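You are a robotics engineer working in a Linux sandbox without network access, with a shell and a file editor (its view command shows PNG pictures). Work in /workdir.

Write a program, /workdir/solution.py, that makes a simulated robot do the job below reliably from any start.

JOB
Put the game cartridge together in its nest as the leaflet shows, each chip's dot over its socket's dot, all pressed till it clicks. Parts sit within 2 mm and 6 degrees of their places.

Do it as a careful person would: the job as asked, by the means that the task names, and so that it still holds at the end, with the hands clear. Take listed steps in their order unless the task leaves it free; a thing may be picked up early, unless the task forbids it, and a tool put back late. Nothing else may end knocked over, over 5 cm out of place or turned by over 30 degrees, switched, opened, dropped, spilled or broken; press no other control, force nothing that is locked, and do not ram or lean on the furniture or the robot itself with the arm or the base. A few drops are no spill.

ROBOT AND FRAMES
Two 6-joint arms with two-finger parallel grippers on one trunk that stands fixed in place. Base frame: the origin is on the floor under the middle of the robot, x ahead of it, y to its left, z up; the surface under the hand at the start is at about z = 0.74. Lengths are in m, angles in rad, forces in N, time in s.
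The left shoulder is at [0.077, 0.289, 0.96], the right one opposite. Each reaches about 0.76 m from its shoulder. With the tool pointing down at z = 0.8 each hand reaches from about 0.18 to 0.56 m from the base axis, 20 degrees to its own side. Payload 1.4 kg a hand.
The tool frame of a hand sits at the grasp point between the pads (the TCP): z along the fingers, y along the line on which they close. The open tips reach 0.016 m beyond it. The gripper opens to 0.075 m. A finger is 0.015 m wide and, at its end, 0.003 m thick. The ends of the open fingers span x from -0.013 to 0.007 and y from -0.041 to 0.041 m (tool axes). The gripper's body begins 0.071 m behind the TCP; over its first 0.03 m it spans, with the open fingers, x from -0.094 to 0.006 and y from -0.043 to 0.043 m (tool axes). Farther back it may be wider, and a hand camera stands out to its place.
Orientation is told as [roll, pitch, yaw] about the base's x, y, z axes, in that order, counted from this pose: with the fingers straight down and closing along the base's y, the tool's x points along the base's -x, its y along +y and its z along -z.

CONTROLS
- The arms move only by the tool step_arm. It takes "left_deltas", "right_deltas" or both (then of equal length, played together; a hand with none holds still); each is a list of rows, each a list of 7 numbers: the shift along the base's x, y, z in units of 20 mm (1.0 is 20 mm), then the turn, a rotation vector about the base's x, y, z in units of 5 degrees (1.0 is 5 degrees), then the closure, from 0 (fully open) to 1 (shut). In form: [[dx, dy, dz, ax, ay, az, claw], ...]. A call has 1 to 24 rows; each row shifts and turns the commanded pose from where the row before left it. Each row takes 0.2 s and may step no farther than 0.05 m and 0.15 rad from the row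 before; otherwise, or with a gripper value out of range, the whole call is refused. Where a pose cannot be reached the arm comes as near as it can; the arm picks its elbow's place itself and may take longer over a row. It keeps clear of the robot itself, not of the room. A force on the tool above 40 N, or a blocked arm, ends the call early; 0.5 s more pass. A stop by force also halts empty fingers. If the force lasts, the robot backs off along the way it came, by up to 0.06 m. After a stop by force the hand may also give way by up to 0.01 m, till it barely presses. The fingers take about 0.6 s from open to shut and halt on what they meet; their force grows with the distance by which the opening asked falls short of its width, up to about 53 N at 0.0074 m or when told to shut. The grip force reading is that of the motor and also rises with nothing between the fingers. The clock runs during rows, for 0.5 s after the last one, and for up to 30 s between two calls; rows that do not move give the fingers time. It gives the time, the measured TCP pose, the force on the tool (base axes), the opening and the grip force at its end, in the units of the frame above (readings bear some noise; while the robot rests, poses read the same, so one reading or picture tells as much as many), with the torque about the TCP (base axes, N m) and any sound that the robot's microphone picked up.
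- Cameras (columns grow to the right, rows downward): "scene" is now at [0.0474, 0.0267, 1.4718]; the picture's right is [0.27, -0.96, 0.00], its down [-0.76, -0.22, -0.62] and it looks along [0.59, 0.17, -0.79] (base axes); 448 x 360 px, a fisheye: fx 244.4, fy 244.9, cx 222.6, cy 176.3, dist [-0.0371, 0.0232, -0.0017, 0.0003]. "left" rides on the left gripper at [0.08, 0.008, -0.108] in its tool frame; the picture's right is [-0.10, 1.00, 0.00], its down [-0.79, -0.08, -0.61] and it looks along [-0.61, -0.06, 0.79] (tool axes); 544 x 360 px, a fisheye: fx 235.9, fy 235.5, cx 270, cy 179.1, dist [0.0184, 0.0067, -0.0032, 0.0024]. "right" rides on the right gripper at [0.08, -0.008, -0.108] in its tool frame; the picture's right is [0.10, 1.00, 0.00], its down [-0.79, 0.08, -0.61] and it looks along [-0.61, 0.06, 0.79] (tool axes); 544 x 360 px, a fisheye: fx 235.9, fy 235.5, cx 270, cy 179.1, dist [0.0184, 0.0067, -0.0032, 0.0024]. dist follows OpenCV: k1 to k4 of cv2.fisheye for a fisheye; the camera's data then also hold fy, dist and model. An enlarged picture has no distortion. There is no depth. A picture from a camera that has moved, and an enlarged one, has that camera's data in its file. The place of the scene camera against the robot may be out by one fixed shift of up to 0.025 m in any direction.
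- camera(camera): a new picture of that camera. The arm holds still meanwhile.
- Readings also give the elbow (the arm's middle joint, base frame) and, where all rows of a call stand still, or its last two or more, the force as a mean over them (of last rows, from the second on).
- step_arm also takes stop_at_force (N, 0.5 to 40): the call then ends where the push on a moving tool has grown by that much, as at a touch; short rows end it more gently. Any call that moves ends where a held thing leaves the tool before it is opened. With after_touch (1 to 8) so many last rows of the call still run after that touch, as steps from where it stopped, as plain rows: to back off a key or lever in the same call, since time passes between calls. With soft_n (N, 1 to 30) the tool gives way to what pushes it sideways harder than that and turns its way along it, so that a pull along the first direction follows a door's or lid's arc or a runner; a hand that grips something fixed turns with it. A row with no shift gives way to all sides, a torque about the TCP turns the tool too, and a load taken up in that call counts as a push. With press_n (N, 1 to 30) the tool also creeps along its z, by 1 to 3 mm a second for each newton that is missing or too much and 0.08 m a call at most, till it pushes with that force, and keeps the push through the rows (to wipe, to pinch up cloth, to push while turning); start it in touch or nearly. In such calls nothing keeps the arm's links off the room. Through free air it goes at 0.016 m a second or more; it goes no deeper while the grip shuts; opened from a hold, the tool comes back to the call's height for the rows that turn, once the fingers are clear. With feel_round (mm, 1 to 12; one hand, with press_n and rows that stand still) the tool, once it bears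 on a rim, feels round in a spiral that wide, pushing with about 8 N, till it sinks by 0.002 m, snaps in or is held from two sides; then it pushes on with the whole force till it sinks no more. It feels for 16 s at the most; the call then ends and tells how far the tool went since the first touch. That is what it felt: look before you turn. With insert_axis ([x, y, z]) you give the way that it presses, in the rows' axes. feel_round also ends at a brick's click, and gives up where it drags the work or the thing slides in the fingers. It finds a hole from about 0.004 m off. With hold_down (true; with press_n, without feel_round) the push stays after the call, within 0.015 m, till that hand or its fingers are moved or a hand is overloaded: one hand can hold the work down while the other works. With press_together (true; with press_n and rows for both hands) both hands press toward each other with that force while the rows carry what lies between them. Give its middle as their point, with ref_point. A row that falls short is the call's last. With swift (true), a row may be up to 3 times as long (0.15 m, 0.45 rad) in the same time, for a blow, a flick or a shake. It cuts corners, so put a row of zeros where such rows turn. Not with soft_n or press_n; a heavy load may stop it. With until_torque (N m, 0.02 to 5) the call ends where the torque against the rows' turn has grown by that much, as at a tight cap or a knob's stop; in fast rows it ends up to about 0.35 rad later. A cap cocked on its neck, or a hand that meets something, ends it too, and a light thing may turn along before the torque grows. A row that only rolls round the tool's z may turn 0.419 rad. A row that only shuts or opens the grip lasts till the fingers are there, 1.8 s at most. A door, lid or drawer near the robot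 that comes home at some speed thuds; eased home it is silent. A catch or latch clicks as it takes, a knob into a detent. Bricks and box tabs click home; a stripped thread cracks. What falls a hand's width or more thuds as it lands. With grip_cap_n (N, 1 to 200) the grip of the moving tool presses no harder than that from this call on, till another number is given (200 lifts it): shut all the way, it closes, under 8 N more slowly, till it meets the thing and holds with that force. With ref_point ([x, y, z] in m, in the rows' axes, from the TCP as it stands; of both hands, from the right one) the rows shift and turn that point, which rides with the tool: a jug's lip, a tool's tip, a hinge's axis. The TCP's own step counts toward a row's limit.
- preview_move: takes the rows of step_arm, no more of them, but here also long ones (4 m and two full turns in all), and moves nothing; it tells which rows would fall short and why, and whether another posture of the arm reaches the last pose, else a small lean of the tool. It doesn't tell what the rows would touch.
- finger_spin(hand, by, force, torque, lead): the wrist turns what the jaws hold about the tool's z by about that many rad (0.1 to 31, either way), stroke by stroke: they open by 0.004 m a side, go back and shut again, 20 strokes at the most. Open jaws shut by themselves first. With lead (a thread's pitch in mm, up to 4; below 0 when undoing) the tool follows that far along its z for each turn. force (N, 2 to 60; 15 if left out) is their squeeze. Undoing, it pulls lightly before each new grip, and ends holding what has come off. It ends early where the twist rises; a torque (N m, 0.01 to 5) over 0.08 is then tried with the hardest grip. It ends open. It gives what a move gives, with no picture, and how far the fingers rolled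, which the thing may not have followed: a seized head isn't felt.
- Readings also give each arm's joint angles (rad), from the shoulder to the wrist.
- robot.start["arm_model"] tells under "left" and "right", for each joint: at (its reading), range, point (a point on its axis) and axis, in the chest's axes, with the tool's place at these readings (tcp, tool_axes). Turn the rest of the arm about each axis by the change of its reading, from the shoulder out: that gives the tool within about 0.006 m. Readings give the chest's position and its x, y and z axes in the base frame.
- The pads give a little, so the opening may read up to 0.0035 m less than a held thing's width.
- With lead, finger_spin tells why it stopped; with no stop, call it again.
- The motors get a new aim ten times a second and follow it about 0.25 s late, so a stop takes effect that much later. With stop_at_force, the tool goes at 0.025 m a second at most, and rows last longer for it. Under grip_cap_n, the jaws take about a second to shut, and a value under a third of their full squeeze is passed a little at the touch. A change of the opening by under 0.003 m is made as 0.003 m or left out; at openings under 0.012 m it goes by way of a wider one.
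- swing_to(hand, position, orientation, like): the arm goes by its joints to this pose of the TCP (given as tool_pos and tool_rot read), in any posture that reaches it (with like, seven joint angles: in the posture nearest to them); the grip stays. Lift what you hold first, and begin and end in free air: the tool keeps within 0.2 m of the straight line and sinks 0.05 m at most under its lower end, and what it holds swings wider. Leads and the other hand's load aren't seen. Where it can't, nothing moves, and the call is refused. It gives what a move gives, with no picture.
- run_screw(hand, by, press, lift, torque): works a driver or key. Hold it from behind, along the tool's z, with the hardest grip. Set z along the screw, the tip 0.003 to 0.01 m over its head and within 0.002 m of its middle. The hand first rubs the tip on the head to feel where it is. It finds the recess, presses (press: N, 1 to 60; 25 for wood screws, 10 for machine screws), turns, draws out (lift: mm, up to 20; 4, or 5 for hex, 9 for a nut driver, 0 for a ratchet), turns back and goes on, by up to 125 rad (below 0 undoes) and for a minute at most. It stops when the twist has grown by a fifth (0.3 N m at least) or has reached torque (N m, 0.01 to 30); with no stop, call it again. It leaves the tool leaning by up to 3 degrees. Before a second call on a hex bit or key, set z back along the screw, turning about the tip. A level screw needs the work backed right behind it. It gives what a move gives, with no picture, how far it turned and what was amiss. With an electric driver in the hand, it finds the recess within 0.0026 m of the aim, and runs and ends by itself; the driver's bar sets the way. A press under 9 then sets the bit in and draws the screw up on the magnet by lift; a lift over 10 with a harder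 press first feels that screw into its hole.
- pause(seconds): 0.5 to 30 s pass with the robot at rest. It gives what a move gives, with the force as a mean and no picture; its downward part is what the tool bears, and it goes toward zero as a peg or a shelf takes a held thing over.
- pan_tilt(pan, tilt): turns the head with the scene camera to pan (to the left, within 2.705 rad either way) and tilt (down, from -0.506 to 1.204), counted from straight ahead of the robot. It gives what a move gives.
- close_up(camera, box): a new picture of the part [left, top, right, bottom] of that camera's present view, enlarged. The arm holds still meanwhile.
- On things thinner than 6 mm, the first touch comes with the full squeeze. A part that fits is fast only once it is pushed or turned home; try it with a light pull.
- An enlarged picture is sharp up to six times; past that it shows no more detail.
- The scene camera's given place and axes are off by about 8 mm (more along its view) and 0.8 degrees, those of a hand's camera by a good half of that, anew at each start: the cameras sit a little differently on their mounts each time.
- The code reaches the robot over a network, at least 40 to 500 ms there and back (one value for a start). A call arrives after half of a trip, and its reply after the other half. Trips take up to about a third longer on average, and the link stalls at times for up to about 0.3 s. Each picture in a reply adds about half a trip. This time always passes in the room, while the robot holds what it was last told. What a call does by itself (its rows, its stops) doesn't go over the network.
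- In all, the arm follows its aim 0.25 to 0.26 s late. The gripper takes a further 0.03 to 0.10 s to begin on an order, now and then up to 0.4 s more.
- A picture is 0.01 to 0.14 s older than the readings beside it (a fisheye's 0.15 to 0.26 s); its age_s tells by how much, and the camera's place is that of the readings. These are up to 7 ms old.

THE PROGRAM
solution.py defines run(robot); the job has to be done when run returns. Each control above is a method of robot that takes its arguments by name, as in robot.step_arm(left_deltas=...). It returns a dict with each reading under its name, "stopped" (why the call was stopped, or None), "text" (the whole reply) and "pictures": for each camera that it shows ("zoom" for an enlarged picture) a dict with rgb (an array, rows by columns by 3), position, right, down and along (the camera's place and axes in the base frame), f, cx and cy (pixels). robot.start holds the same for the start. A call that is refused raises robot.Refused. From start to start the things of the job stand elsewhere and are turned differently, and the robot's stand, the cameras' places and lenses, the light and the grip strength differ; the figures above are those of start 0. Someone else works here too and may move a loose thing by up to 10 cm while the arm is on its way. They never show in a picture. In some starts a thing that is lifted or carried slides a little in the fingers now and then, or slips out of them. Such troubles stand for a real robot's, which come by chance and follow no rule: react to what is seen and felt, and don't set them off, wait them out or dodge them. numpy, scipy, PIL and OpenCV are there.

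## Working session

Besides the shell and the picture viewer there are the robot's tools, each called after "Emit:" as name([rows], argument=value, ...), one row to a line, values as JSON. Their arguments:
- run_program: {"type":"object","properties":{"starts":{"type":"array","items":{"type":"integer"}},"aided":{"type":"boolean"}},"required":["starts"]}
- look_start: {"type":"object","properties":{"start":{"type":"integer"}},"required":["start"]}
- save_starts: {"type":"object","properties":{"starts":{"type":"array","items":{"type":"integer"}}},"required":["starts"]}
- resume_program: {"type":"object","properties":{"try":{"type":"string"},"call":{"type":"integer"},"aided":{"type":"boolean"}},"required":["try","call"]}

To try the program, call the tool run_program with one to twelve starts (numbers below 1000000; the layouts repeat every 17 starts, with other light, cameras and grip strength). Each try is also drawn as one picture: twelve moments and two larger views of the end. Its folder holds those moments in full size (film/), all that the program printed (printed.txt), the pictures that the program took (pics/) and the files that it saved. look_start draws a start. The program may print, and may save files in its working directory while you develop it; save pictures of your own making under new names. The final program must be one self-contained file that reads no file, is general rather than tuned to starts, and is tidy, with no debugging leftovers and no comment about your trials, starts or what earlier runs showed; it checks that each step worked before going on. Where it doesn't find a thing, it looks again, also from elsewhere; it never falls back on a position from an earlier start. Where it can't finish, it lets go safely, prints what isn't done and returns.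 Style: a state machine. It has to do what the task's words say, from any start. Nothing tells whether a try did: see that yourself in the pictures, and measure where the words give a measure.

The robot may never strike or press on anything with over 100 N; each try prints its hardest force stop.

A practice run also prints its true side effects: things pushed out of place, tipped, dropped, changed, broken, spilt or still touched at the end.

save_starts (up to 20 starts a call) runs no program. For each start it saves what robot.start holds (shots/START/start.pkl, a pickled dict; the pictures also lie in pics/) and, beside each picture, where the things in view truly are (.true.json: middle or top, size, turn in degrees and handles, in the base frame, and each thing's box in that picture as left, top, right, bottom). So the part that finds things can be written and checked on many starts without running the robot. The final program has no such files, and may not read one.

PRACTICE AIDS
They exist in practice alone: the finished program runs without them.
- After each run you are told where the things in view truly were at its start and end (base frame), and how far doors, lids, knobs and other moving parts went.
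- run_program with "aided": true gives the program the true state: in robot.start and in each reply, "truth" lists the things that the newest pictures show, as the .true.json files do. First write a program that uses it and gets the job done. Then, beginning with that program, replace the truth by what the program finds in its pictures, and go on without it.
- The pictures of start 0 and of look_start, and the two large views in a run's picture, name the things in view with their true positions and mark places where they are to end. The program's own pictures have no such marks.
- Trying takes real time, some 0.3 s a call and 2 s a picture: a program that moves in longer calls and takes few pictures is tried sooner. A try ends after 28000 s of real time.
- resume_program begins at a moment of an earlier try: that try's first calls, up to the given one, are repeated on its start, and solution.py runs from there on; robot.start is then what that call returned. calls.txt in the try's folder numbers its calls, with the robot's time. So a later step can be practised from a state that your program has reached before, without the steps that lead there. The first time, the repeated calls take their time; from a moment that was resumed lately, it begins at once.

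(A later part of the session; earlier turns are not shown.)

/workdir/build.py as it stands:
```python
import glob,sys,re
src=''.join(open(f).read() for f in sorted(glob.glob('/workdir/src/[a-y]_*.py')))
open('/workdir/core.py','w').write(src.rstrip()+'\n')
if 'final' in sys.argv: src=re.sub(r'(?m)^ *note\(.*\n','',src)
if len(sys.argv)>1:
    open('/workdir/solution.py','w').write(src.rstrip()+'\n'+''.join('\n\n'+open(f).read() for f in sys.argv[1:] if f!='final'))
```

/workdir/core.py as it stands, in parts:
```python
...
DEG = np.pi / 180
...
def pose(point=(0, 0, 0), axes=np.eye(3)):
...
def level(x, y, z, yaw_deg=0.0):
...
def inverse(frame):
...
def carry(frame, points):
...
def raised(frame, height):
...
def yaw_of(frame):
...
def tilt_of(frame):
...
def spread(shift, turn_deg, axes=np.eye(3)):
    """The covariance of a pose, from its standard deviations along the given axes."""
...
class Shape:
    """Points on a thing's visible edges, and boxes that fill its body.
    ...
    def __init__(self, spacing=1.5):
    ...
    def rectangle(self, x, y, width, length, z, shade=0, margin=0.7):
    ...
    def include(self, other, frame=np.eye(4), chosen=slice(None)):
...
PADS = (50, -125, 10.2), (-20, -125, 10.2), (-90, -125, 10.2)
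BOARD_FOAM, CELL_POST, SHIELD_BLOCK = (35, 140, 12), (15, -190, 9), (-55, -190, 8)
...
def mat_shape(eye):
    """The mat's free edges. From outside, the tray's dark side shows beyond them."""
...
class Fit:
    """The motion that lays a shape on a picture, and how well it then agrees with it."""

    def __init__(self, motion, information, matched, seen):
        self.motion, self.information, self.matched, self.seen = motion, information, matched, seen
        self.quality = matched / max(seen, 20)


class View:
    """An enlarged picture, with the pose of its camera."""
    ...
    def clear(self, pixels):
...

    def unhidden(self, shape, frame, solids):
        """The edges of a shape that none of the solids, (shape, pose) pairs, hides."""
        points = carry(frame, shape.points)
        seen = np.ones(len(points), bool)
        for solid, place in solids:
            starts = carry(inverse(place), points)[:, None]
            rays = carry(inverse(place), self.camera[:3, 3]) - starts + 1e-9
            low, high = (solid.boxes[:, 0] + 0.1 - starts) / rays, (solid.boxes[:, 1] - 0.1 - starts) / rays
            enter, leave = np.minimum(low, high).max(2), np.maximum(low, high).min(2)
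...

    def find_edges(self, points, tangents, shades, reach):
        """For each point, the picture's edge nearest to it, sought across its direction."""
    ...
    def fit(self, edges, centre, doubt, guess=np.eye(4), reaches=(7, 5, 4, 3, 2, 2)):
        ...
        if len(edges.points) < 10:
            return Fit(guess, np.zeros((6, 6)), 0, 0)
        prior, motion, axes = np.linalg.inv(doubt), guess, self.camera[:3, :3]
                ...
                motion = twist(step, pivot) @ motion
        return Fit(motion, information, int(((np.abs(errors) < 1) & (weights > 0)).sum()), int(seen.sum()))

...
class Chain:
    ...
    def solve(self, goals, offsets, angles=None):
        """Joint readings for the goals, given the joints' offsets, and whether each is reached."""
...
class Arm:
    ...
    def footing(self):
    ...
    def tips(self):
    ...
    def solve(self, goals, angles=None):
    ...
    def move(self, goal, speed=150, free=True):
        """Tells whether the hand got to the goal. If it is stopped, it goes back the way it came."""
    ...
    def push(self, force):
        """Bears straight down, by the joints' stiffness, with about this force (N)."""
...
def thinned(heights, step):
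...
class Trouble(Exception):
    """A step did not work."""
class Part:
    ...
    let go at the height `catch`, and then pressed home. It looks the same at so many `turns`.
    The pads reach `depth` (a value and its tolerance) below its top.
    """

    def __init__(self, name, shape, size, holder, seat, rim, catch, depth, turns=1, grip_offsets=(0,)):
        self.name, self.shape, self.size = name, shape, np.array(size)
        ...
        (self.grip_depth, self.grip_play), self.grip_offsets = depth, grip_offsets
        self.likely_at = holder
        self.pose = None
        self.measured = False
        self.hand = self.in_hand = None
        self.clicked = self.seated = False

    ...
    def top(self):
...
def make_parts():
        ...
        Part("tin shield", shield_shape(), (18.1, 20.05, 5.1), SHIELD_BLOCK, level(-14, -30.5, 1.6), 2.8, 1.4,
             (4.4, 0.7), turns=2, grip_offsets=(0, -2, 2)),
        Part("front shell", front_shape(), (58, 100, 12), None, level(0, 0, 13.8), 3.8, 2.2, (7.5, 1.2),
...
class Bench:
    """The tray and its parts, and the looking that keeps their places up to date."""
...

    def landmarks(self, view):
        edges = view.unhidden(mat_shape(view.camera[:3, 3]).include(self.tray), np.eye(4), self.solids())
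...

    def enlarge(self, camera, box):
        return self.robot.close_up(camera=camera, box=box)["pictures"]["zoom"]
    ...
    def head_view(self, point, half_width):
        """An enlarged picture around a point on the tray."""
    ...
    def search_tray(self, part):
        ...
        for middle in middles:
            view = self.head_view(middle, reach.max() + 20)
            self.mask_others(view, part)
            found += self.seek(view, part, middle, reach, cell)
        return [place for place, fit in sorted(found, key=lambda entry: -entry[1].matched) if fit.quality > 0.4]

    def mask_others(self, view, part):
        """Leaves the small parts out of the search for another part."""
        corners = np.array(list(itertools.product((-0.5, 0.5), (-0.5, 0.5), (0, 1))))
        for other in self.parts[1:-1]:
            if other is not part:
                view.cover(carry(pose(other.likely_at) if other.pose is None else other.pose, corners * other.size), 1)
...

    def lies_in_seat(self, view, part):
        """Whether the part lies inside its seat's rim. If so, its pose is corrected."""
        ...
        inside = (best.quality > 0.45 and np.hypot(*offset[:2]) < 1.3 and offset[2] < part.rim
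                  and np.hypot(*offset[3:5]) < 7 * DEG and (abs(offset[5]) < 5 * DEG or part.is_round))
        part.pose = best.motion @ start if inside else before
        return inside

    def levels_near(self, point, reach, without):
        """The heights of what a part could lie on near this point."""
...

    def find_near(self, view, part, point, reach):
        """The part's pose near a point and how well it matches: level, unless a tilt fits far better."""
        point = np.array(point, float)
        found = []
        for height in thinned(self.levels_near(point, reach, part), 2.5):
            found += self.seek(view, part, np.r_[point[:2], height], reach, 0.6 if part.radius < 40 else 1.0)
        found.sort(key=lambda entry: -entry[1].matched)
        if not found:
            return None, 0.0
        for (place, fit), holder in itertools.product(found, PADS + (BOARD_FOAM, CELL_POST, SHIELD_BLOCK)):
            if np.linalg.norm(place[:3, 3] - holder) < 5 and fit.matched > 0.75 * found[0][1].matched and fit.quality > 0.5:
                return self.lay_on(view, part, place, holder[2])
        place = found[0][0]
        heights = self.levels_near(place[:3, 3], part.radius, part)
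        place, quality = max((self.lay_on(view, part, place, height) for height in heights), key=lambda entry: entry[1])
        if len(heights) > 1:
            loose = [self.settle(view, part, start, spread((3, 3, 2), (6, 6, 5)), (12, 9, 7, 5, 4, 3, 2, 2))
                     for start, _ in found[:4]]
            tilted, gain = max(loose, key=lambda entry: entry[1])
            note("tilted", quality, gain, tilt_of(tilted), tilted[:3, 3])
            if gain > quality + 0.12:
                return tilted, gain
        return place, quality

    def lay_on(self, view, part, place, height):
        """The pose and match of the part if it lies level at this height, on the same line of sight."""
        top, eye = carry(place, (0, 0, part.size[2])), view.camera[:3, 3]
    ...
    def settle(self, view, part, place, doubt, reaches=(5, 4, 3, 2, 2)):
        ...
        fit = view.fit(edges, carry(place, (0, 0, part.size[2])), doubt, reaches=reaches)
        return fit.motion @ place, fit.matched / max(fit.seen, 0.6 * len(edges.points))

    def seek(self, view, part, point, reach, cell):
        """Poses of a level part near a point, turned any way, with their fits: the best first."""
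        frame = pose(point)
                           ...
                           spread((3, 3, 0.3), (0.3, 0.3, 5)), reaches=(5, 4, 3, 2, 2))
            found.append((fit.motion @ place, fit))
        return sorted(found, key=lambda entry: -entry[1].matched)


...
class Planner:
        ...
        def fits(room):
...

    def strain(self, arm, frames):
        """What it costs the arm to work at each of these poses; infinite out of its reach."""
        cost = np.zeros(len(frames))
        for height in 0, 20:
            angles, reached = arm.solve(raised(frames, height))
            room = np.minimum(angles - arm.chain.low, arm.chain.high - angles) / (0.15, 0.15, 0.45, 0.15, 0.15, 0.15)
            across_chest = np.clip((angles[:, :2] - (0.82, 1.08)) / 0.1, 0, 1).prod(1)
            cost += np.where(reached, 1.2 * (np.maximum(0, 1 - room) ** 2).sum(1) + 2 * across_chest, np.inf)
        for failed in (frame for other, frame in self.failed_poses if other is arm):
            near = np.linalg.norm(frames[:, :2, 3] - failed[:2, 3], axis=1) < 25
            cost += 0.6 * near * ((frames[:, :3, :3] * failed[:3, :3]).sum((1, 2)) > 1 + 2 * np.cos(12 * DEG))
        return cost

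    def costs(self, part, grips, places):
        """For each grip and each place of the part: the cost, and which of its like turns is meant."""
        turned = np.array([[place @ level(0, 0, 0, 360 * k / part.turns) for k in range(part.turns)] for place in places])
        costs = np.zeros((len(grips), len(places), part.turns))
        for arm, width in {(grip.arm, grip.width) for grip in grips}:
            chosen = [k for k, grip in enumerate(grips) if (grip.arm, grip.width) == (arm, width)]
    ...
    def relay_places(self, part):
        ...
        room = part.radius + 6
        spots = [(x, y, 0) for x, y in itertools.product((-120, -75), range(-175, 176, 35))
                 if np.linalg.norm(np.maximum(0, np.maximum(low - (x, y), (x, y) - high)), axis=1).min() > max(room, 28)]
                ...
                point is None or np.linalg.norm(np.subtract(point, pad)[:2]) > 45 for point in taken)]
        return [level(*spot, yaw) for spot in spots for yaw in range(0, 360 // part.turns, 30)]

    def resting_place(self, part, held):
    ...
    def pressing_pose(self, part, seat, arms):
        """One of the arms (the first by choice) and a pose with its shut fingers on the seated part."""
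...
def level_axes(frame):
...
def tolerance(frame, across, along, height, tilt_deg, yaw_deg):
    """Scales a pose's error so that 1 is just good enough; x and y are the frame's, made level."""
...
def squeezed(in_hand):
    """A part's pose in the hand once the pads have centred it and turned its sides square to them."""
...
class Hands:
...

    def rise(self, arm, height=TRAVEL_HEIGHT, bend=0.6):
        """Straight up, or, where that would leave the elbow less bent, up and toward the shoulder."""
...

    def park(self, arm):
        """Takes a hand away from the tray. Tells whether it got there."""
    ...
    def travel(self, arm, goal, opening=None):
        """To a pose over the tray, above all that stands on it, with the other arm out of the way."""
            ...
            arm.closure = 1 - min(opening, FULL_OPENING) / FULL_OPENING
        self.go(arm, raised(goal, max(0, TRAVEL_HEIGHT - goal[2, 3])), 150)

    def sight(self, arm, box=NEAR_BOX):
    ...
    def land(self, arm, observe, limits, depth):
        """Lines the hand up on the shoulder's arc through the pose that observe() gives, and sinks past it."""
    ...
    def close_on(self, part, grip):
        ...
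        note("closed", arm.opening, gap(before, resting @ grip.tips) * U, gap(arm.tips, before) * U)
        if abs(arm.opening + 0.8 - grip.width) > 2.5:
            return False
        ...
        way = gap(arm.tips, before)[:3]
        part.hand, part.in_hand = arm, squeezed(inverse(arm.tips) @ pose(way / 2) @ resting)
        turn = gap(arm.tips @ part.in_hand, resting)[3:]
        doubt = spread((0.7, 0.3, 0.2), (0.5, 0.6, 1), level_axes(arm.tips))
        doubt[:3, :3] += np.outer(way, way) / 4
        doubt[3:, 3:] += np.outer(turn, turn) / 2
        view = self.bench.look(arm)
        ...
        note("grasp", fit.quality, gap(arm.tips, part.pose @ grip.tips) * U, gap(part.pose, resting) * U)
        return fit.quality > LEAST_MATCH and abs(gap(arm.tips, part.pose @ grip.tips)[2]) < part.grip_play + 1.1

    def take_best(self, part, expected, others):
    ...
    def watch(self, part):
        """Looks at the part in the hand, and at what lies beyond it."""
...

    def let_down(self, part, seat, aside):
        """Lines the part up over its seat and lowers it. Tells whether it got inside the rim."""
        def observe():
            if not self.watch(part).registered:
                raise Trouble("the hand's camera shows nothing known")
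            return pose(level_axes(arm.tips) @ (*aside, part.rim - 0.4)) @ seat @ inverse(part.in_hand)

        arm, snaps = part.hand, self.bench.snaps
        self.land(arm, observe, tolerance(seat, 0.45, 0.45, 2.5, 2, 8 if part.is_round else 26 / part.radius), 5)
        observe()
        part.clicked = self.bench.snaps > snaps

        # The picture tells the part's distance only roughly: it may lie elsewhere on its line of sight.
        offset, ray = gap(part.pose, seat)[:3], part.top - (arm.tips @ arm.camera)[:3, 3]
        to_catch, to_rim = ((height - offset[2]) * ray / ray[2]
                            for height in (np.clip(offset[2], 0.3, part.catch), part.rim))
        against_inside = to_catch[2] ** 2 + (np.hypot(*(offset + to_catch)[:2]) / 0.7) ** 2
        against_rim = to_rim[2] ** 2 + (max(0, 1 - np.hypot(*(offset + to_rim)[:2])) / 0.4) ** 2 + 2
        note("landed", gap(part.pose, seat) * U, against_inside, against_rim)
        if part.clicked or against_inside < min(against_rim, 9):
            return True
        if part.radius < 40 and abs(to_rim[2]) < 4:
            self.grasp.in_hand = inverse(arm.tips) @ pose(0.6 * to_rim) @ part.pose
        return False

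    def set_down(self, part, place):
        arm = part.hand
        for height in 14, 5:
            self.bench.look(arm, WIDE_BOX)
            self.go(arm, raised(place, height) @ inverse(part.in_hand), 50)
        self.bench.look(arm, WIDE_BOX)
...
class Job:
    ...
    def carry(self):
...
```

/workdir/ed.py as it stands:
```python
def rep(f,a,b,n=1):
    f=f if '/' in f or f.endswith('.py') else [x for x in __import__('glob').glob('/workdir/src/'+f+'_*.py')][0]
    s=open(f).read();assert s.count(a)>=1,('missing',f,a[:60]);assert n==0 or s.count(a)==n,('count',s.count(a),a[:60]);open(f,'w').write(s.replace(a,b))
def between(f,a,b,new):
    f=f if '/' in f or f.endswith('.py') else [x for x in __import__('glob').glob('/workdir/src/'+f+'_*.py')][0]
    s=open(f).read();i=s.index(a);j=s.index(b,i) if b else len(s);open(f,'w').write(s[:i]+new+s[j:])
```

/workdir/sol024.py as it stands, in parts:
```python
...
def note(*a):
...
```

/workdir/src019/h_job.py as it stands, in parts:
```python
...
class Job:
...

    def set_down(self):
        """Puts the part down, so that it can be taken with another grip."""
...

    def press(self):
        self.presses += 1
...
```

```bash
cd /workdir && cp -r src src024 && python3 - <<'E'
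from ed import *
between('c','    def unhidden(self','    def find_edges','''    def hidden(self, points, solids, inset=0.1):
        """Which of the points lie behind one of the solids, (shape, pose) pairs, by at least the inset."""
        hidden = np.zeros(len(points), bool)
        for solid, place in solids:
            starts = carry(inverse(place), points)[:, None]
            rays = carry(inverse(place), self.camera[:3, 3]) - starts + 1e-9
            low, high = (solid.boxes[:, 0] + inset - starts) / rays, (solid.boxes[:, 1] - inset - starts) / rays
            enter, leave = np.minimum(low, high).max(2), np.maximum(low, high).min(2)
            hidden |= (leave > np.maximum(enter, 0) + 1e-3).any(1)
        return hidden

    def unhidden(self, shape, frame, solids):
        """The edges of a shape that none of the solids hides."""
        return Shape().include(shape, frame, ~self.hidden(carry(frame, shape.points), solids))

''')
between('e','    def landmarks(self','    def enlarge','''    def landmarks(self, view, without=None):
        solids = self.solids(without)
        edges = view.unhidden(mat_shape(view.camera[:3, 3]).include(self.tray), np.eye(4), solids)
        edges.include(view.unhidden(self.back_shape, self.back_pose, solids))
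        for part in self.parts:
            if part.measured and part is not without:
                edges.include(view.unhidden(part.shape, part.pose, solids))
        return edges

''')
rep('e','''    def lies_in_seat(self''','''    def shows_through(self, view, part, place):
        """Whether the picture shows the known edges that the part would hide, if it lay at this place."""
        edges = self.landmarks(view, part)
        under = view.hidden(edges.points, [(part.shape, place)], np.array([1.5, 1.5, 0.1]))
        if not under.any():
            return False
        _, _, weights, seen = view.find_edges(edges.points[under], edges.tangents[under], edges.shades[under], 2)
        note("through", seen.sum(), weights[seen].mean() if seen.any() else 0)
        return seen.sum() >= 8 and weights[seen].mean() > 0.4

    def lies_in_seat(self''')
E
python3 build.py; cat /tmp/c1.txt /tmp/c2.txt
cat > ch.py <<'E'
import pickle,glob,cv2,numpy as np,core as S
from core import *
np.set_printoptions(precision=1,suppress=True,linewidth=200)
NOTES=[];S.note=lambda *a:NOTES.append(a);S.U=np.array([1,1,1,57.3,57.3,57.3])
class R: start=pickle.load(open('shots/0/start.pkl','rb'))
def entries(pat='*'):
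    for f in sorted(glob.glob(f'cache/{pat}.pkl')): yield from pickle.load(open(f,'rb'))
def load(e):
    b=Bench(R());b.back_pose=e['back']
    for p,d in zip(b.parts,e['parts']): p.__dict__.update(d)
    v=View(dict(rgb=cv2.imread(e['file'])[...,::-1].copy(),f=e['f'],cx=e['mid'][0],cy=e['mid'][1]),e['camera'].copy())
    v.covered=np.unpackbits(e['covered'])[:v.covered.size].reshape(v.covered.shape).copy();v.registered=True
    return b,v,b.parts[e['k']]
def fmt(P): return 'None' if P is None else '(%.1f %.1f %.1f y%.0f t%.0f)'%(*P[:3,3],yaw_of(P),tilt_of(P))
E
cat > t5.py <<'E'
from ch import *
for e in entries('024_start26'):
    if e['call']==376:
        b,v,p=load(e)
        for h in thinned(b.levels_near(np.array(e['args'][0],float),12,p),2.5):
            for pl,f in b.seek(v,p,np.r_[e['args'][0][:2],h],12,.6): print(h,fmt(pl),f.matched,f.seen)
        print(b.settle(v,p,level(-55,-190,8,0),spread((2,2,.05),(.05,.05,3)))[1])
E
python3 t5.py
```

```text
024_start26 28
024_start28 29
024_start23 23
024_start21 26
024_start24 21
024_start19 21
0 (-55.9 -189.1 0.2 y0 t0) 64 84
0 (-55.9 -189.1 0.2 y180 t0) 64 84
0 (-55.0 -190.2 0.0 y90 t0) 44 84
0 (-56.9 -187.7 -0.0 y90 t0) 41 84
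8.0 (-53.5 -191.1 8.0 y90 t0) 67 84
8.0 (-55.1 -190.2 7.7 y0 t0) 62 84
8.0 (-55.0 -190.2 7.7 y180 t0) 62 84
8.0 (-56.1 -191.1 8.0 y90 t0) 46 84
0.7380952380952381
```

```bash
cd /workdir && sleep 120; cat /tmp/c1.txt; cat > t5.py <<'E'
from ch import *
for e in entries():
    if e['k']!=5 or e['kind']!='find_near': continue
    out=f"{e['run'][9:]} {e['call']} r{e['args'][1]}"
    for foot in 0,1:
        b,v,p=load(e)
        if foot: p.shape.rectangle(0,0,18.1,20.05,0,0,1.2)
        pl,q=b.find_near(v,p,*e['args']);NOTES.clear()
        if pl is not None: b.shows_through(v,p,pl)
        out+=f" | {fmt(pl)} {q:.2f} thr "+(' '.join('%.2f'%x for x in NOTES[-1][1:]) if NOTES else '')
    print(out)
E
python3 t5.py
```

```text
024_start26 28
024_start27 36
19 277 r12 | (-55.2 -189.9 8.0 y-0 t0) 0.74 thr  | (-56.9 -187.9 0.4 y-1 t10) 0.99 thr 
21 379 r12 | (-54.7 -190.1 8.0 y0 t0) 0.85 thr  | (-54.9 -190.1 8.0 y0 t0) 0.72 thr 
23 309 r12 | (-54.9 -190.0 8.0 y-0 t0) 0.99 thr  | (-55.0 -190.1 8.0 y-0 t0) 0.77 thr 
24 300 r12 | (-54.7 -190.1 8.0 y0 t0) 0.96 thr  | (-54.9 -190.1 8.0 y0 t0) 0.75 thr 
26 376 r12 | (-53.5 -191.1 8.0 y90 t0) 0.80 thr  | (-53.6 -190.6 8.0 y90 t0) 0.56 thr 
26 436 r12 | (-13.8 -30.1 15.3 y93 t0) 1.00 thr 35.00 0.03 | (-13.8 -30.0 15.3 y93 t0) 0.97 thr 35.00 0.03
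26 456 r12 | (-13.2 -31.4 13.1 y90 t0) 1.00 thr 36.00 0.14 | (-12.1 -32.5 10.5 y90 t11) 1.00 thr 12.00 0.16
26 494 r12 | (-75.4 -35.8 -0.0 y0 t0) 1.00 thr  | (-75.4 -35.8 -0.0 y0 t0) 0.87 thr 
27 320 r12 | (-54.6 -190.0 8.0 y0 t0) 1.00 thr  | (-54.6 -191.4 8.0 y180 t0) 0.80 thr 
27 375 r12 | (-16.4 -24.4 22.8 y-0 t5) 0.93 thr 36.00 0.75 | (-17.0 -34.3 -0.0 y90 t0) 0.78 thr 
27 387 r12 | (-17.5 -30.7 5.8 y90 t0) 0.85 thr  | (-15.2 -31.4 23.2 y1 t11) 0.79 thr 28.00 0.85
27 390 r12 | (-15.3 -32.6 0.0 y90 t0) 0.88 thr  | (-17.8 -36.5 12.9 y-1 t13) 0.78 thr 22.00 0.76
27 393 r12 | (-17.1 -36.2 5.8 y90 t0) 0.83 thr  | (-16.9 -34.5 -0.0 y90 t0) 0.77 thr 
27 396 r12 | (-18.2 -30.1 13.1 y90 t0) 0.77 thr 31.00 0.83 | (-12.7 -32.1 -0.0 y90 t0) 0.75 thr 
27 413 r12 | (-13.9 -30.3 0.0 y90 t0) 0.83 thr  | (-19.4 -27.7 21.7 y180 t12) 0.90 thr 29.00 0.86
27 416 r12 | (-17.8 -35.0 13.1 y91 t0) 0.73 thr 29.00 0.82 | (-18.3 -28.9 16.6 y-0 t0) 0.78 thr 29.00 0.78
27 455 r12 | (-16.7 -30.0 13.1 y0 t0) 0.71 thr 29.00 0.77 | (-17.9 -38.1 16.6 y-0 t0) 0.74 thr 30.00 0.80
27 476 r12 | (-17.4 -29.6 13.1 y90 t0) 0.76 thr 37.00 0.66 | (-16.1 -30.4 8.2 y91 t19) 0.73 thr 
27 518 r12 | (-17.8 -35.8 13.1 y90 t0) 0.75 thr 28.00 0.82 | (-7.9 -29.4 -0.0 y90 t0) 0.70 thr 
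27 534 r12 | (-17.1 -31.9 11.6 y89 t7) 0.85 thr 17.00 0.75 | (-15.6 -25.8 5.8 y90 t0) 0.63 thr 
27 537 r12 | (-16.7 -29.6 11.2 y91 t21) 0.85 thr 11.00 0.62 | (-16.3 -33.5 9.4 y90 t10) 0.67 thr 3.00 0.84
28 470 r12 | (-54.9 -189.8 8.0 y-0 t0) 0.99 thr  | (-54.9 -189.8 8.0 y-180 t0) 0.81 thr 
```

```bash
cd /workdir && cat /tmp/c1.txt; python3 - <<'E'
from ed import *
rep('c','''    def __init__(self, motion, information, matched, seen):
        self.motion, self.information, self.matched, self.seen = motion, information, matched, seen
''','''    def __init__(self, motion, information=np.zeros((6, 6)), matched=0, seen=0, support=0.0):
        self.motion, self.information, self.matched, self.seen = motion, information, matched, seen
        self.support = support  # like matched, but a faint edge counts for less
''')
rep('c','return Fit(guess, np.zeros((6, 6)), 0, 0)','return Fit(guess)')
rep('c','''        return Fit(motion, information, int(((np.abs(errors) < 1) & (weights > 0)).sum()), int(seen.sum()))''',
'''        return Fit(motion, information, int(((np.abs(errors) < 1) & (weights > 0)).sum()), int(seen.sum()),
                   (weights / (1 + (errors / 2) ** 2)).sum())''')
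E
python3 build.py; cat > t5.py <<'E'
from ch import *
import sys
for e in entries():
    if e['kind']!='find_near' or e['result'][1]<.62 or e['args'][1]!=12 or e['k'] not in eval(sys.argv[1]): continue
    b,v,p=load(e);F=[]
    if e['k']==5 and e['call']>340 and e['run'][-2:]=='27': continue
    for h in thinned(b.levels_near(np.array(e['args'][0],float),12,p),2.5): F+=b.seek(v,p,np.r_[e['args'][0][:2],h],12,.6 if p.radius<40 else 1)
    T=e['result'][0];per=360/p.turns
    same=lambda pl:p.is_round or abs((yaw_of(pl)-yaw_of(T)+per/2)%per-per/2)<10
    A=[f for pl,f in F if same(pl)];B=[f for pl,f in F if not same(pl)]
    m=lambda L,a:max([getattr(f,a) for f in L]+[1e-3])
    print(e['run'][9:],e['call'],p.name[:4],'%.2f %.2f'%(m(B,'matched')/m(A,'matched'),m(B,'support')/m(A,'support')),end=' | ',flush=True)
E
python3 t5.py "(0,1,2,3,5,6)"
```

```text
024_start26 28
024_start27 36
19 16 boar 0.00 0.00 | 19 55 game 0.74 0.73 | 19 73 game 0.75 0.73 | 19 124 save 0.69 0.67 | 19 178 lock 0.51 0.55 | 19 277 tin  0.89 0.73 | 19 328 fron 0.63 0.60 | 21 16 boar 0.00 0.00 | 21 65 boar 0.00 0.00 | 21 83 boar 0.00 0.00 | 21 127 game 0.74 0.73 | 21 213 save 0.69 0.67 | 21 260 lock 0.58 0.66 | 21 379 tin  1.00 0.79 | 21 429 fron 0.72 0.67 | 23 16 boar 0.00 0.00 | 23 56 game 0.77 0.72 | 23 124 save 0.65 0.65 | 23 155 save 0.35 0.43 | 23 203 lock 0.52 0.63 | 23 309 tin  0.49 0.53 | 23 372 fron 0.82 0.67 | 24 16 boar 0.00 0.00 | 24 56 game 0.75 0.73 | 24 122 save 0.68 0.66 | 24 129 save 0.70 0.65 | 24 189 lock 0.57 0.56 | 24 300 tin  0.73 0.80 | 24 354 fron 0.63 0.63 | 26 16 boar 0.00 0.00 | 26 80 game 0.75 0.73 | 26 134 save 0.66 0.67 | 26 162 save 0.63 0.63 | 26 216 lock 0.57 0.64 | 26 376 tin  0.96 1.34 | 26 436 tin  0.75 0.75 | 26 456 tin  0.70 0.65 | 26 494 tin  0.57 0.59 | 26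 540 fron 0.68 0.64 | 27 16 boar 0.21 0.31 | 27 73 game 0.75 0.73 | 27 97 game 0.71 0.71 | 27 159 save 0.66 0.63 | 27 211 lock 0.53 0.54 | 27 320 tin  0.75 0.77 | 28 76 game 0.67 0.70 | 28 167 save 0.69 0.67 | 28 257 lock 0.59 0.64 | 28 283 lock 0.55 0.65 | 28 316 lock 0.60 0.66 | 28 470 tin  0.50 0.53 | 28 591 fron 0.00 0.00 | 
```

```bash
cd /workdir && cat /tmp/c1.txt; cat > al.py <<'E'
import glob,re,collections,sys,numpy as np
np.set_printoptions(precision=1,suppress=True,linewidth=200)
D=collections.defaultdict(list)
for f in sum((glob.glob(f'/workdir/runs/{p}*/log.txt') for p in sys.argv[1:]),[]):
    for l in open(f):
        s=l.split('] ',1)[-1];t=s.split()
        if not t: continue
        v=[np.array(b.replace(',',' ').split(),float) for b in re.findall(r'\[([-\d\s.e,+]+)\]',s)]
        if t[0]=='STATE': part=t[2]
        if t[0]=='route': y=np.radians(float(t[3]));u=np.array([np.cos(y),np.sin(y),0])
        if t[0]=='closed': c=v
        if t[0]=='grasp' and float(t[1])>.4 and abs(v[0][2])<3: D[part].append((-c[0][:3]@u,c[1][:3]@u,v[1][:3]@u,v[0][:3]@u,v[0][2]))
print('before way moved off offz')
for k,v in D.items(): v=np.array(v);print(k,len(v),v.mean(0),v.std(0),np.abs(v).max(0))
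E
python3 al.py 022 024
```

```text
024_start26 28
024_start27 36
before way moved off offz
board 22 [-0.3  0.1  0.2  0.2 -0.2] [0.7 0.4 0.3 0.7 0.4] [1.7 1.6 1.2 2.3 1.1]
game 22 [-0.2 -0.   0.3 -0.1 -0.2] [0.7 1.3 0.6 1.4 1. ] [1.2 3.6 2.7 3.4 2.6]
save 26 [-0.1  0.1  0.2 -0.1 -0.1] [0.6 0.6 0.5 0.8 0.7] [1.2 1.6 1.2 1.9 2.3]
lock 24 [-0.   0.2  0.2 -0.2  0.2] [0.6 0.3 0.3 0.7 0.6] [1.3 1.  1.2 1.8 1.9]
coin 20 [-0.1 -0.1  0.2 -0.3 -0.3] [0.6 0.8 0.4 0.8 0.7] [1.4 2.2 1.2 1.8 1.8]
tin 23 [ 0.1 -0.1  0.6 -0.9 -0.1] [0.6 0.8 1.3 1.3 0.6] [1.4 2.7 5.3 3.3 1.2]
front 19 [ 0.3  0.1  0.1 -0.4 -0.4] [0.7 0.4 0.3 0.9 0.7] [1.7 0.8 1.  2.4 2.3]
```

```bash
cd /workdir && python3 - <<'E'
from ed import *
# plausibility
between('e','    def shows_through(self','    def lies_in_seat','''    def may_lie_at(self, view, part, place):
        """The part can't lie under known things, nor where the picture shows the edges that it would hide."""
        if view.hidden(carry(place, part.shape.points), self.solids(part)).mean() > 0.6:
            return False
        edges = self.landmarks(view, part)
        under = view.hidden(edges.points, [(part.shape, place)], np.array([1.5, 1.5, 0.1]))
        if not under.any():
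            return True
        _, _, weights, seen = view.find_edges(edges.points[under], edges.tangents[under], edges.shades[under], 2)
        note("through", seen.sum(), weights[seen].mean() if seen.any() else 0)
        return seen.sum() < 8 or weights[seen].mean() < 0.5

''')
rep('e','''                  and np.hypot(*offset[3:5]) < 7 * DEG and (abs(offset[5]) < 5 * DEG or part.is_round))
''','''                  and np.hypot(*offset[3:5]) < 7 * DEG and (abs(offset[5]) < 5 * DEG or part.is_round)
                  and (part.clicked or self.may_lie_at(view, part, best.motion @ start)))
''')
between('e','    def find_near(self','    def lay_on','''    def find_near(self, view, part, point, reach):
        """The part's pose near a point and how well it matches: level, unless a tilt fits far better."""
        point = np.array(point, float)
        found = []
        for height in thinned(self.levels_near(point, reach, part), 2.5):
            found += self.seek(view, part, np.r_[point[:2], height], reach, 0.6 if part.radius < 40 else 1.0)
        found.sort(key=lambda entry: -entry[1].support)
        if not found:
            return None, 0.0
        for (place, fit), holder in itertools.product(found, PADS + (BOARD_FOAM, CELL_POST, SHIELD_BLOCK)):
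            if (np.linalg.norm(place[:3, 3] - holder) < 5 and fit.support > 0.75 * found[0][1].support
                    and fit.quality > 0.5):
                return self.lay_on(view, part, place, holder[2])
        place = found[0][0]
        heights = self.levels_near(place[:3, 3], part.radius, part)
        place, quality = max((self.lay_on(view, part, place, height) for height in heights), key=lambda entry: entry[1])
        if len(heights) > 1:
            loose = [self.settle(view, part, start, spread((3, 3, 2), (6, 6, 5)), (12, 9, 7, 5, 4, 3, 2, 2))
                     for start, _ in found[:4]]
            tilted, gain = max(loose, key=lambda entry: entry[1])
            note("tilted", quality, gain, tilt_of(tilted), tilted[:3, 3])
            if gain > quality + 0.12:
                return tilted, gain
        return place, quality

''')
rep('e','''        return fit.motion @ place, fit.matched / max(fit.seen, 0.6 * len(edges.points))
''','''        place = fit.motion @ place
        return place, self.may_lie_at(view, part, place) * fit.matched / max(fit.seen, 0.6 * len(edges.points))
''')
rep('e','''with their fits: the best first."""''','''with their fits."""''')
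rep('e','''            found.append((fit.motion @ place, fit))
        return sorted(found, key=lambda entry: -entry[1].matched)
''','''            if self.may_lie_at(view, part, fit.motion @ place):
                found.append((fit.motion @ place, fit))
        return found
''')
rep('e','''key=lambda entry: -entry[1].matched) if fit.quality > 0.4]''','''key=lambda entry: -entry[1].support) if fit.quality > 0.4]''')
E
python3 build.py; cat > t6.py <<'E'
from ch import *
import sys,time
thr=[]
for e in entries(sys.argv[1] if len(sys.argv)>1 else '*'):
    b,v,p=load(e);NOTES.clear();t=time.time()
    if e['kind']=='find_near':
        pl,q=b.find_near(v,p,*e['args']);o,oq=e['result']
        same=pl is not None and o is not None and np.linalg.norm(pl[:3,3]-o[:3,3])<.5 and (p.is_round or abs((yaw_of(pl)-yaw_of(o)+180/p.turns)%(360/p.turns)-180/p.turns)<2)
        if not same or (q>.62)!=(oq>.62): print(e['run'][9:],e['call'],p.name[:4],e['args'][1],fmt(o),'%.2f ->'%oq,fmt(pl),'%.2f'%q,'%.1fs'%(time.time()-t))
    else:
        r=b.lies_in_seat(v,p);n=[x for x in NOTES if x[0]=='through']
        if n: thr.append((p.name[:2],int(n[-1][1]),round(float(n[-1][2]),2)))
        if r!=e['result']: print(e['run'][9:],e['call'],p.name[:4],'seat',e['result'],'->',r)
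print(sorted(thr))
E
python3 t6.py; cat /tmp/c1.txt
```

```text
21 421 fron 55 (-177.1 125.6 0.0 y2 t0) 0.16 -> None 0.00 0.2s
26 376 tin  12 (-53.5 -191.1 8.0 y90 t0) 0.80 -> (-55.1 -190.2 8.0 y-180 t0) 0.74 0.2s
27 375 tin  12 (-16.4 -24.4 22.8 y-0 t5) 0.93 -> (-17.1 -37.4 5.8 y90 t0) 0.69 0.4s
27 387 tin  12 (-17.5 -30.7 5.8 y90 t0) 0.85 -> None 0.00 0.4s
27 390 tin  12 (-15.3 -32.6 0.0 y90 t0) 0.88 -> (-16.6 -36.1 5.8 y90 t0) 0.65 0.5s
27 396 tin  12 (-18.2 -30.1 13.1 y90 t0) 0.77 -> None 0.00 0.3s
27 396 tin  seat True -> False
27 413 tin  12 (-13.9 -30.3 0.0 y90 t0) 0.83 -> None 0.00 0.3s
27 416 tin  12 (-17.8 -35.0 13.1 y91 t0) 0.73 -> None 0.00 0.3s
27 455 tin  12 (-16.7 -30.0 13.1 y0 t0) 0.71 -> None 0.00 0.3s
27 455 tin  seat True -> False
27 476 tin  12 (-17.4 -29.6 13.1 y90 t0) 0.76 -> None 0.00 0.3s
27 518 tin  12 (-17.8 -35.8 13.1 y90 t0) 0.75 -> None 0.00 0.3s
27 534 tin  12 (-17.1 -31.9 11.6 y89 t7) 0.85 -> None 0.00 0.3s
27 537 tin  12 (-16.7 -29.6 11.2 y91 t21) 0.85 -> None 0.00 0.3s
[('bo', 144, 0.07), ('bo', 144, 0.09), ('bo', 144, 0.1), ('bo', 144, 0.13), ('bo', 144, 0.13), ('bo', 144, 0.14), ('bo', 144, 0.15), ('co', 13, 0.17), ('co', 14, 0.0), ('co', 14, 0.0), ('co', 14, 0.03), ('co', 14, 0.12), ('co', 14, 0.16), ('co', 14, 0.24), ('fr', 1488, 0.12), ('fr', 1499, 0.09), ('fr', 1508, 0.12), ('fr', 1551, 0.13), ('fr', 1552, 0.15), ('fr', 1555, 0.12), ('ga', 19, 0.07), ('ga', 22, 0.04), ('ga', 22, 0.06), ('ga', 29, 0.12), ('ga', 46, 0.05), ('ga', 66, 0.27), ('ga', 87, 0.11), ('lo', 13, 0.22), ('lo', 14, 0.12), ('lo', 21, 0.08), ('lo', 22, 0.1), ('lo', 24, 0.0), ('lo', 26, 0.09), ('lo', 37, 0.39), ('sa', 11, 0.43), ('sa', 12, 0.43), ('sa', 19, 0.0), ('sa', 19, 0.0), ('sa', 19, 0.05), ('sa', 20, 0.0), ('sa', 20, 0.44), ('ti', 29, 0.04), ('ti', 29, 0.07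), ('ti', 29, 0.14), ('ti', 32, 0.11), ('ti', 35, 0.15), ('ti', 35, 0.81), ('ti', 36, 0.06), ('ti', 36, 0.08), ('ti', 37, 0.88), ('ti', 42, 0.26)]
024_start26 28
024_start27 36
```

```bash
cd /workdir && python3 - <<'E'
from ed import *
rep('e','return seen.sum() < 8 or weights[seen].mean() < 0.5','return seen.sum() < 10 or weights[seen].mean() < 0.57')
E
python3 build.py; cat > t5.py <<'E'
from ch import *
for e in entries('024_start27'):
    if e['call']==375 and e['kind']=='find_near':
        b,v,p=load(e);pl,q=b.find_near(v,p,*e['args']);print(fmt(pl),q,v.camera[:3,3]);pts=carry(pl,p.shape.points)
        print([v.hidden(pts,[s]).mean() for s in b.solids(p)],pts[:3])
E
python3 t5.py; ps aux | grep mkcache | head -3
```

```text
(-17.1 -37.4 5.8 y90 t0) 0.6904761904761905 [ -6.5  24.6 210.5]
[np.float64(0.0), np.float64(0.0), np.float64(0.5), np.float64(0.0), np.float64(0.0), np.float64(0.0), np.float64(0.0), np.float64(0.0)] [[ -8.7 -28.4  10.9]
 [ -9.5 -28.4  10.9]
 [-10.3 -28.4  10.9]]
agent     8009  0.0  0.0   4320  2664 ?        S    17:24   0:00 grep mkcache
```

```bash
cd /workdir && python3 - <<'E'
from ed import *
rep('e','''        if view.hidden(carry(place, part.shape.points), self.solids(part)).mean() > 0.6:
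            return False
''','''        top = carry(place, (0, 0, part.size[2]))
        if max(self.levels_near(top, 0.1, part)) > top[2]:
            return False
''')
rep('e','''        for other in self.parts[1:-1]:
            if other is not part:''','''        for other in self.parts[1:-1]:
            if other is not part:''')
# planner
between('f','    def strain(self','    def costs(self','''    def strain(self, arm, frames):
        """What it costs the arm to work at each of these poses; infinite out of its reach.

        It moves poorly with a joint near its limit, with its elbow nearly straight, and across the chest.
        """
        cost = np.zeros(len(frames))
        for height in 0, 20:
            angles, reached = arm.solve(raised(frames, height))
            near_limit = np.maximum(0, 1 - np.minimum(angles - arm.chain.low, arm.chain.high - angles) / 0.15)
            stretched = np.maximum(0, 0.85 - angles[:, 2]) / 0.2
            across_chest = np.clip((angles[:, :2] - (0.82, 1.04)) / 0.1, 0, 1).prod(1)
            cost += np.where(reached, 1.2 * (near_limit ** 2).sum(1) + stretched ** 2 + 2 * across_chest, np.inf)
        for failed in (frame for other, frame in self.failed_poses if other is arm):
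            near = np.linalg.norm(frames[:, :2, 3] - failed[:2, 3], axis=1) < 25
            cost += near * ((frames[:, :3, :3] * failed[:3, :3]).sum((1, 2)) > 1 + 2 * np.cos(12 * DEG))
        return cost

''')
rep('f','itertools.product((-120, -75), range(-175, 176, 35))','itertools.product((-135, -105, -75), range(-175, 176, 35))')
rep('f','''        return [level(*spot, yaw) for spot in spots for yaw in range(0, 360 // part.turns, 30)]
''','''        places = [level(*spot, yaw) for spot in spots for yaw in range(0, 360 // part.turns, 30)]
        return places + ([part.taken_from] if part.hand else [])
''')
rep('e','''        self.hand = self.in_hand = None
''','''        self.hand = self.in_hand = self.taken_from = None
''')
rep('g','''        part.hand, part.in_hand = arm, squeezed(''','''        part.taken_from = resting
        part.hand, part.in_hand = arm, squeezed(''')
E
python3 build.py; python3 t6.py 024_start27; cat /tmp/c1.txt;  (for r in 0:9 9:17; do python3 t3.py $r > /tmp/t3_${r/:/_}.txt & done; wait; cat /tmp/t3_0_9.txt /tmp/t3_9_17.txt)
```

```text
27 375 tin  12 (-16.4 -24.4 22.8 y-0 t5) 0.93 -> None 0.00 0.3s
27 387 tin  12 (-17.5 -30.7 5.8 y90 t0) 0.85 -> None 0.00 0.4s
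27 390 tin  12 (-15.3 -32.6 0.0 y90 t0) 0.88 -> None 0.00 0.3s
27 393 tin  12 (-17.1 -36.2 5.8 y90 t0) 0.83 -> None 0.00 0.3s
27 396 tin  12 (-18.2 -30.1 13.1 y90 t0) 0.77 -> None 0.00 0.3s
27 396 tin  seat True -> False
27 413 tin  12 (-13.9 -30.3 0.0 y90 t0) 0.83 -> None 0.00 0.3s
27 416 tin  12 (-17.8 -35.0 13.1 y91 t0) 0.73 -> None 0.00 0.3s
27 455 tin  12 (-16.7 -30.0 13.1 y0 t0) 0.71 -> None 0.00 0.3s
27 455 tin  seat True -> False
27 476 tin  12 (-17.4 -29.6 13.1 y90 t0) 0.76 -> None 0.00 0.3s
27 518 tin  12 (-17.8 -35.8 13.1 y90 t0) 0.75 -> None 0.00 0.3s
27 534 tin  12 (-17.1 -31.9 11.6 y89 t7) 0.85 -> None 0.00 0.3s
27 537 tin  12 (-16.7 -29.6 11.2 y91 t21) 0.85 -> None 0.00 0.3s
[('bo', 144, 0.1), ('co', 14, 0.12), ('ga', 19, 0.07), ('lo', 22, 0.1), ('sa', 20, 0.0), ('ti', 35, 0.81), ('ti', 37, 0.88)]
024_start26 28
024_start27 36
0 (360, 10)  | bo l51:90>-90p-0/10 | ga r40:-0>-0p-0/10 | sa r16:-90>90p-5/10 | lo l20:-0>-90p-0/10 | co r20:-0>-0p-0/7 | ti r18:90>90p-0/10 | fr l58:46>-90p-0/10 8
1 (360, 110)  | bo l51:90>-90p-0/10 | ga l40:-0>-0p-0/10 e0.90>1.69 | sa l16:-90>90p-10/10 | lo l20:-0>-90p-0/10 | co l20:30>-0p-0/7 e0.93>1.59 | ti r18:90>90p10/10 | fr l58:-32>-90p-0/10 9
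2 (460, 10)  | bo l51:90>-90p5/10 e1.36>0.86 | ga r40:-0>-0p15/10 e1.26>0.90 | sa r16:-90>90p10/10 e1.56>0.90 | lo l20:-0>-90p20/10 | co r20:-0>90p10/10 e1.49>0.93 | ti r18:90>90p-0/10 e1.80>0.90 | fr l58:26>-90p5/10 e2.12>0.86 8
3 (460, -40)  | bo l51:-90>-60p-0@-75,140 r51:-60>90p-0/10 e0.96>0.93 | ga r16:90>90p5/10 e1.18>0.89 | sa r16:-90>90p-0/10 | lo r20:-0>-90p-20/10 | co r20:-0>90p-0/10 | ti r18:90>90p-0/10 | fr r58:-31>90p-0/10 e1.78>0.92 11
4 (510, -90)  | bo l51:90>60p-15@-105,0 e0.92>1.02 r51:60>-90p-5/10 | ga r16:-90>-90p-5/10 | sa r16:-90>90p5/10 e1.49>0.94 | lo r20:-0>-90p-5/10 | co r20:30>-90p-0/10 e0.91>1.12 | ti r18:90>-90p-0/10 | fr r58:-42>90p5/10 e1.32>0.87 9
5 (510, 10)  | bo l51:90>60p-0@-105,70 l51:-120>90p-10/10 | ga r40:-0>-0p25/10 e1.22>0.85 | sa r16:90>-60p-0@-75,-70 l16:-60>-90p15/10 e0.98>0.88 | lo l20:-0>-90p35/10 | co r20:-60>90p25/10 e1.27>0.84 | ti r18:90>90p15/10 e1.66>0.88 | fr l58:4>90p-20/10 24
6 (410, 60)  | bo l51:90>-90p-0/10 | ga r40:-0>-0p15/10 e1.42>0.93 | sa r30:-0>-60p-0@-20,-125 l16:30>-90p-0/10 e0.92>1.50 | lo l20:-0>-90p-0/10 | co r20:-60>90p5/10 e1.67>0.86 | ti r18:90>90p10/10 | fr l58:-2>90p-20/10 17
7 (360, 60)  | bo l51:90>-90p-0/10 | ga r40:-0>-0p5/10 | sa r30:-0>-60p-0@-20,-125 l16:30>-90p-0/10 | lo l20:-0>-90p-0/10 | co r20:-0>-0p-0/7 | ti r18:90>90p-0/10 | fr l58:-6>-90p-0/10 17
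8 (460, 110)  | bo l51:90>-90p-0/10 | ga l40:-0>-0p25/10 | sa l16:-90>90p5/10 e0.86>1.59 | lo l20:-0>-90p-0/10 | co l20:-60>-90p25/10 | ti l18:-90>-90p15/10 | fr l58:27>90p-5/10 4
9 (460, 60)  | bo l51:90>-90p-0/10 | ga r40:-0>-0p25/10 e1.39>0.89 | sa r30:-0>-60p-0@-75,-70 l16:30>-90p-0/10 | lo l20:-0>-90p-0/10 e0.86>1.08 | co r20:-0>90p20/10 e1.66>0.91 | ti r18:90>90p10/10 e1.79>0.86 | fr l58:-32>90p-15/10 21
10 (410, 110)  | bo l51:90>-90p-0/10 | ga l40:-0>-0p10/10 e0.84>1.66 | sa l16:-90>90p-0/10 | lo l20:-0>-90p-0/10 | co l20:60>-90p-10/10 e0.86>1.22 | ti l18:-90>-90p10/10 | fr l58:-36>-90p-0/10 5
11 (460, 10)  | bo l51:90>-90p5/10 e1.36>0.86 | ga r40:-0>-0p15/10 e1.26>0.90 | sa r16:-90>90p10/10 e1.56>0.90 | lo l20:-0>-90p20/10 | co r20:-0>90p10/10 e1.49>0.93 | ti r18:90>90p-0/10 e1.80>0.90 | fr l58:-90>-90p5/10 e1.32>0.85 7
12 (360, -40)  | bo l51:90>-90p-0/10 | ga r40:-0>-0p-0/10 | sa r16:-90>90p-0/10 | lo r8:90>-0p-0/7 | co r20:-0>-0p-0/7 | ti r18:90>90p-0/10 | fr l58:-148>-90p10/10 7
13 (510, -90)  | bo l51:90>-150p-15@-105,70 e0.92>1.41 r51:30>90p5/10 e1.27>0.87 | ga r16:-90>-90p-5/10 | sa r16:-90>90p5/10 e1.49>0.94 | lo r20:-0>-90p-5/10 | co r20:30>-90p-0/10 e0.91>1.12 | ti r18:90>-90p-0/10 | fr r58:90>90p35/10 e0.94>1.33 8
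14 (510, 60)  | bo l51:90>-90p10/10 e1.00>0.83 | ga r40:-0>-0p35/10 e1.36>0.87 | sa r16:90>-60p5@-75,-70 e0.94>1.23 l16:-60>-90p5/10 e0.88>0.91 | lo l20:-0>-90p15/10 | co r20:-60>90p35/10 e1.11>0.84 | ti r18:90>90p25/10 e1.66>0.86 | fr l58:-73>-90p10/10 e1.35>0.82 17
15 (410, 60)  | bo l51:90>-90p-0/10 | ga r40:-0>-0p15/10 e1.42>0.93 | sa r30:-0>-60p-0@-20,-125 l16:30>-90p-0/10 e0.92>1.50 | lo l20:-0>-90p-0/10 | co r20:-60>90p5/10 e1.67>0.87 | ti r18:90>90p10/10 | fr l58:-5>90p-20/10 23
16 (460, 10)  | bo l51:90>-90p5/10 e1.36>0.86 | ga r40:-0>-0p15/10 e1.26>0.90 | sa r16:-90>90p10/10 e1.56>0.90 | lo l20:-0>-90p20/10 | co r20:-0>90p10/10 e1.49>0.93 | ti r18:90>90p-0/10 e1.80>0.90 | fr l58:-81>-90p5/10 e1.52>0.86 6
```

```bash
cd /workdir && python3 - <<'E'
from ed import *
between('g','    def rise(self','    def park(self','''    def within_reach(self, arm, frame, most, bend=0.7):
        """The pose, drawn toward the shoulder as far as it takes to keep the elbow bent, at most by so much."""
        inward = (carry(arm.footing(), arm.chain.pivots[0]) - frame[:3, 3]) * (1, 1, 0)
        goals = [pose(shift * inward / np.linalg.norm(inward)) @ frame for shift in np.linspace(0, most, 5)]
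        angles, reached = arm.solve(goals)
        return goals[(np.minimum(angles[:, 2], bend) * reached).argmax()]

    def rise(self, arm, height=TRAVEL_HEIGHT, bend=0.7):
        short = height - arm.tips[2, 3]
        way = max(short, 12)
        return short < 4 or arm.move(self.within_reach(arm, raised(arm.tips, way), way, bend), speed=80)

''')
rep('g','''        self.go(arm, raised(goal, max(0, TRAVEL_HEIGHT - goal[2, 3])), 150)''','''        self.go(arm, self.within_reach(arm, raised(goal, max(0, TRAVEL_HEIGHT - goal[2, 3])), 24), 150)''')
rep('g','''        if abs(arm.opening + 0.8 - grip.width) > 2.5:''','''        if not -2.4 < arm.opening - grip.width < 0.3:''')
rep('g','''        doubt[:3, :3] += np.outer(way, way) / 4
''','''        slide = way - arm.tips[:3, 1] * (way @ arm.tips[:3, 1])
        doubt[:3, :3] += np.outer(slide, slide) / 4
''')
rep('g','''        return fit.quality > LEAST_MATCH and abs(gap(arm.tips, part.pose @ grip.tips)[2]) < part.grip_play + 1.1
''','''        off = gap(arm.tips, part.pose @ grip.tips)
        return fit.quality > LEAST_MATCH and np.hypot(*off[:2]) < 3.2 and abs(off[2]) < part.grip_play + 1.1
''')
between('g','    def let_down(self','    def set_down(self','''    def let_down(self, part, seat, aside):
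        """Lines the part up over its seat and lowers it. Tells whether it got inside the rim."""
        def observe():
            if not self.watch(part).registered:
                raise Trouble("the hand's camera shows nothing known")
            return pose(level_axes(arm.tips) @ (*aside, part.rim - 0.4)) @ seat @ inverse(part.in_hand)

        arm, snaps = part.hand, self.bench.snaps
        self.land(arm, observe, tolerance(seat, 0.45, 0.45, 2.5, 2, 8 if part.is_round else 26 / part.radius), 5)
        observe()
        if part.pressed_in_hand and self.bench.snaps == snaps and np.hypot(*gap(part.pose, seat)[:2]) < 1.6:
            note("before", gap(part.pose, seat) * U)
            if not self.bear_down(arm, PRESS_FORCES[:-1]):
                observe()
        part.clicked = self.bench.snaps > snaps

        # The picture tells the part's distance only roughly: it may lie elsewhere on its line of sight.
        offset, ray = gap(part.pose, seat)[:3], part.top - (arm.tips @ arm.camera)[:3, 3]
        to_catch, to_rim = ((height - offset[2]) * ray / ray[2]
                            for height in (np.clip(offset[2], 0.3, part.catch), part.rim))
        against_inside = to_catch[2] ** 2 + (np.hypot(*(offset + to_catch)[:2]) / 0.7) ** 2
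        against_rim = to_rim[2] ** 2 + (max(0, 1 - np.hypot(*(offset + to_rim)[:2])) / 0.4) ** 2 + 2
        note("landed", gap(part.pose, seat) * U, against_inside, against_rim)
        if part.clicked or against_inside < min(against_rim, 9):
            return True
        if part.radius < 40 and abs(to_rim[2]) < 4:
            self.grasp.in_hand = inverse(arm.tips) @ pose(0.6 * to_rim) @ part.pose
        return False

''')
between('g','    def press(self',None,'''    def bear_down(self, arm, forces):
        """Presses harder and harder till something clicks. Tells whether it did."""
        snaps = arm.snaps
        for force in forces:
            if not arm.push(force) or arm.snaps > snaps:
                break
        note("bore", force, arm.reading[arm.side + "_wrist_force"])
        arm.push(0)
        return arm.snaps > snaps

    def press(self, part, seat):
        """Presses on a part with shut fingers."""
        arm, goal = self.planner.pressing_pose(part, seat, self.arms)

        def observe():
            self.sight(arm)
            return raised(goal, part.catch)

        self.travel(arm, raised(goal, 15), 0)
        snaps = arm.snaps
        self.land(arm, observe, tolerance(goal, *np.clip(part.size[:1] / 8, 0.9, 2).repeat(2), 2.5, 3, 6), 3)
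        part.clicked |= arm.snaps > snaps or self.bear_down(arm, PRESS_FORCES)
        arm.move(raised(arm.tips, 16), speed=50)


''')
rep('e','''    The pads reach `depth` (a value and its tolerance) below its top.
''','''    The pads reach `depth` (a value and its tolerance) below its top. A part that would jump off
    its seat as the fingers open is `pressed_in_hand`.
''')
rep('e','''depth, turns=1, grip_offsets=(0,)):''','''depth, turns=1, grip_offsets=(0,),
                 pressed_in_hand=False):''')
rep('e','''        self.likely_at = holder
''','''        self.pressed_in_hand = pressed_in_hand
        self.likely_at = holder
''')
rep('e','''turns=2, grip_offsets=(0, -2, 2)),''','''turns=2, grip_offsets=(0, 2), pressed_in_hand=True),''')
rep('e','''            view = self.head_view(middle, reach.max() + 20)
            self.mask_others(view, part)
''','''            view = self.head_view(middle, reach.max() + 20)
            self.mask_others(view, part)
''')
E
grep -n "insert(self)" -A14 src/h_job.py; cat /tmp/c1.txt
```

```text
133:    def insert(self):
134-        part, hands = self.part, self.hands
135-        hands.go(part.hand, raised(self.place, part.rim + 12) @ inverse(part.in_hand), 60)
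136-        for attempt, aside in enumerate(LANDINGS):
137-            if attempt:
138-                hands.go(part.hand, raised(part.hand.tips, 12), 40)
139-            if hands.let_down(part, self.place, aside):
140-                break
141-        hands.release(part)
142-        self.presses = 0
143-        return self.inspect
144-
145-    def inspect(self):
146-        """Measures how the part lies in its seat. All but the board must have clicked."""
147-        part, bench = self.part, self.bench
024_start26 28
024_start27 36
024_start22 27
024_start25 24
024_start17 21
```

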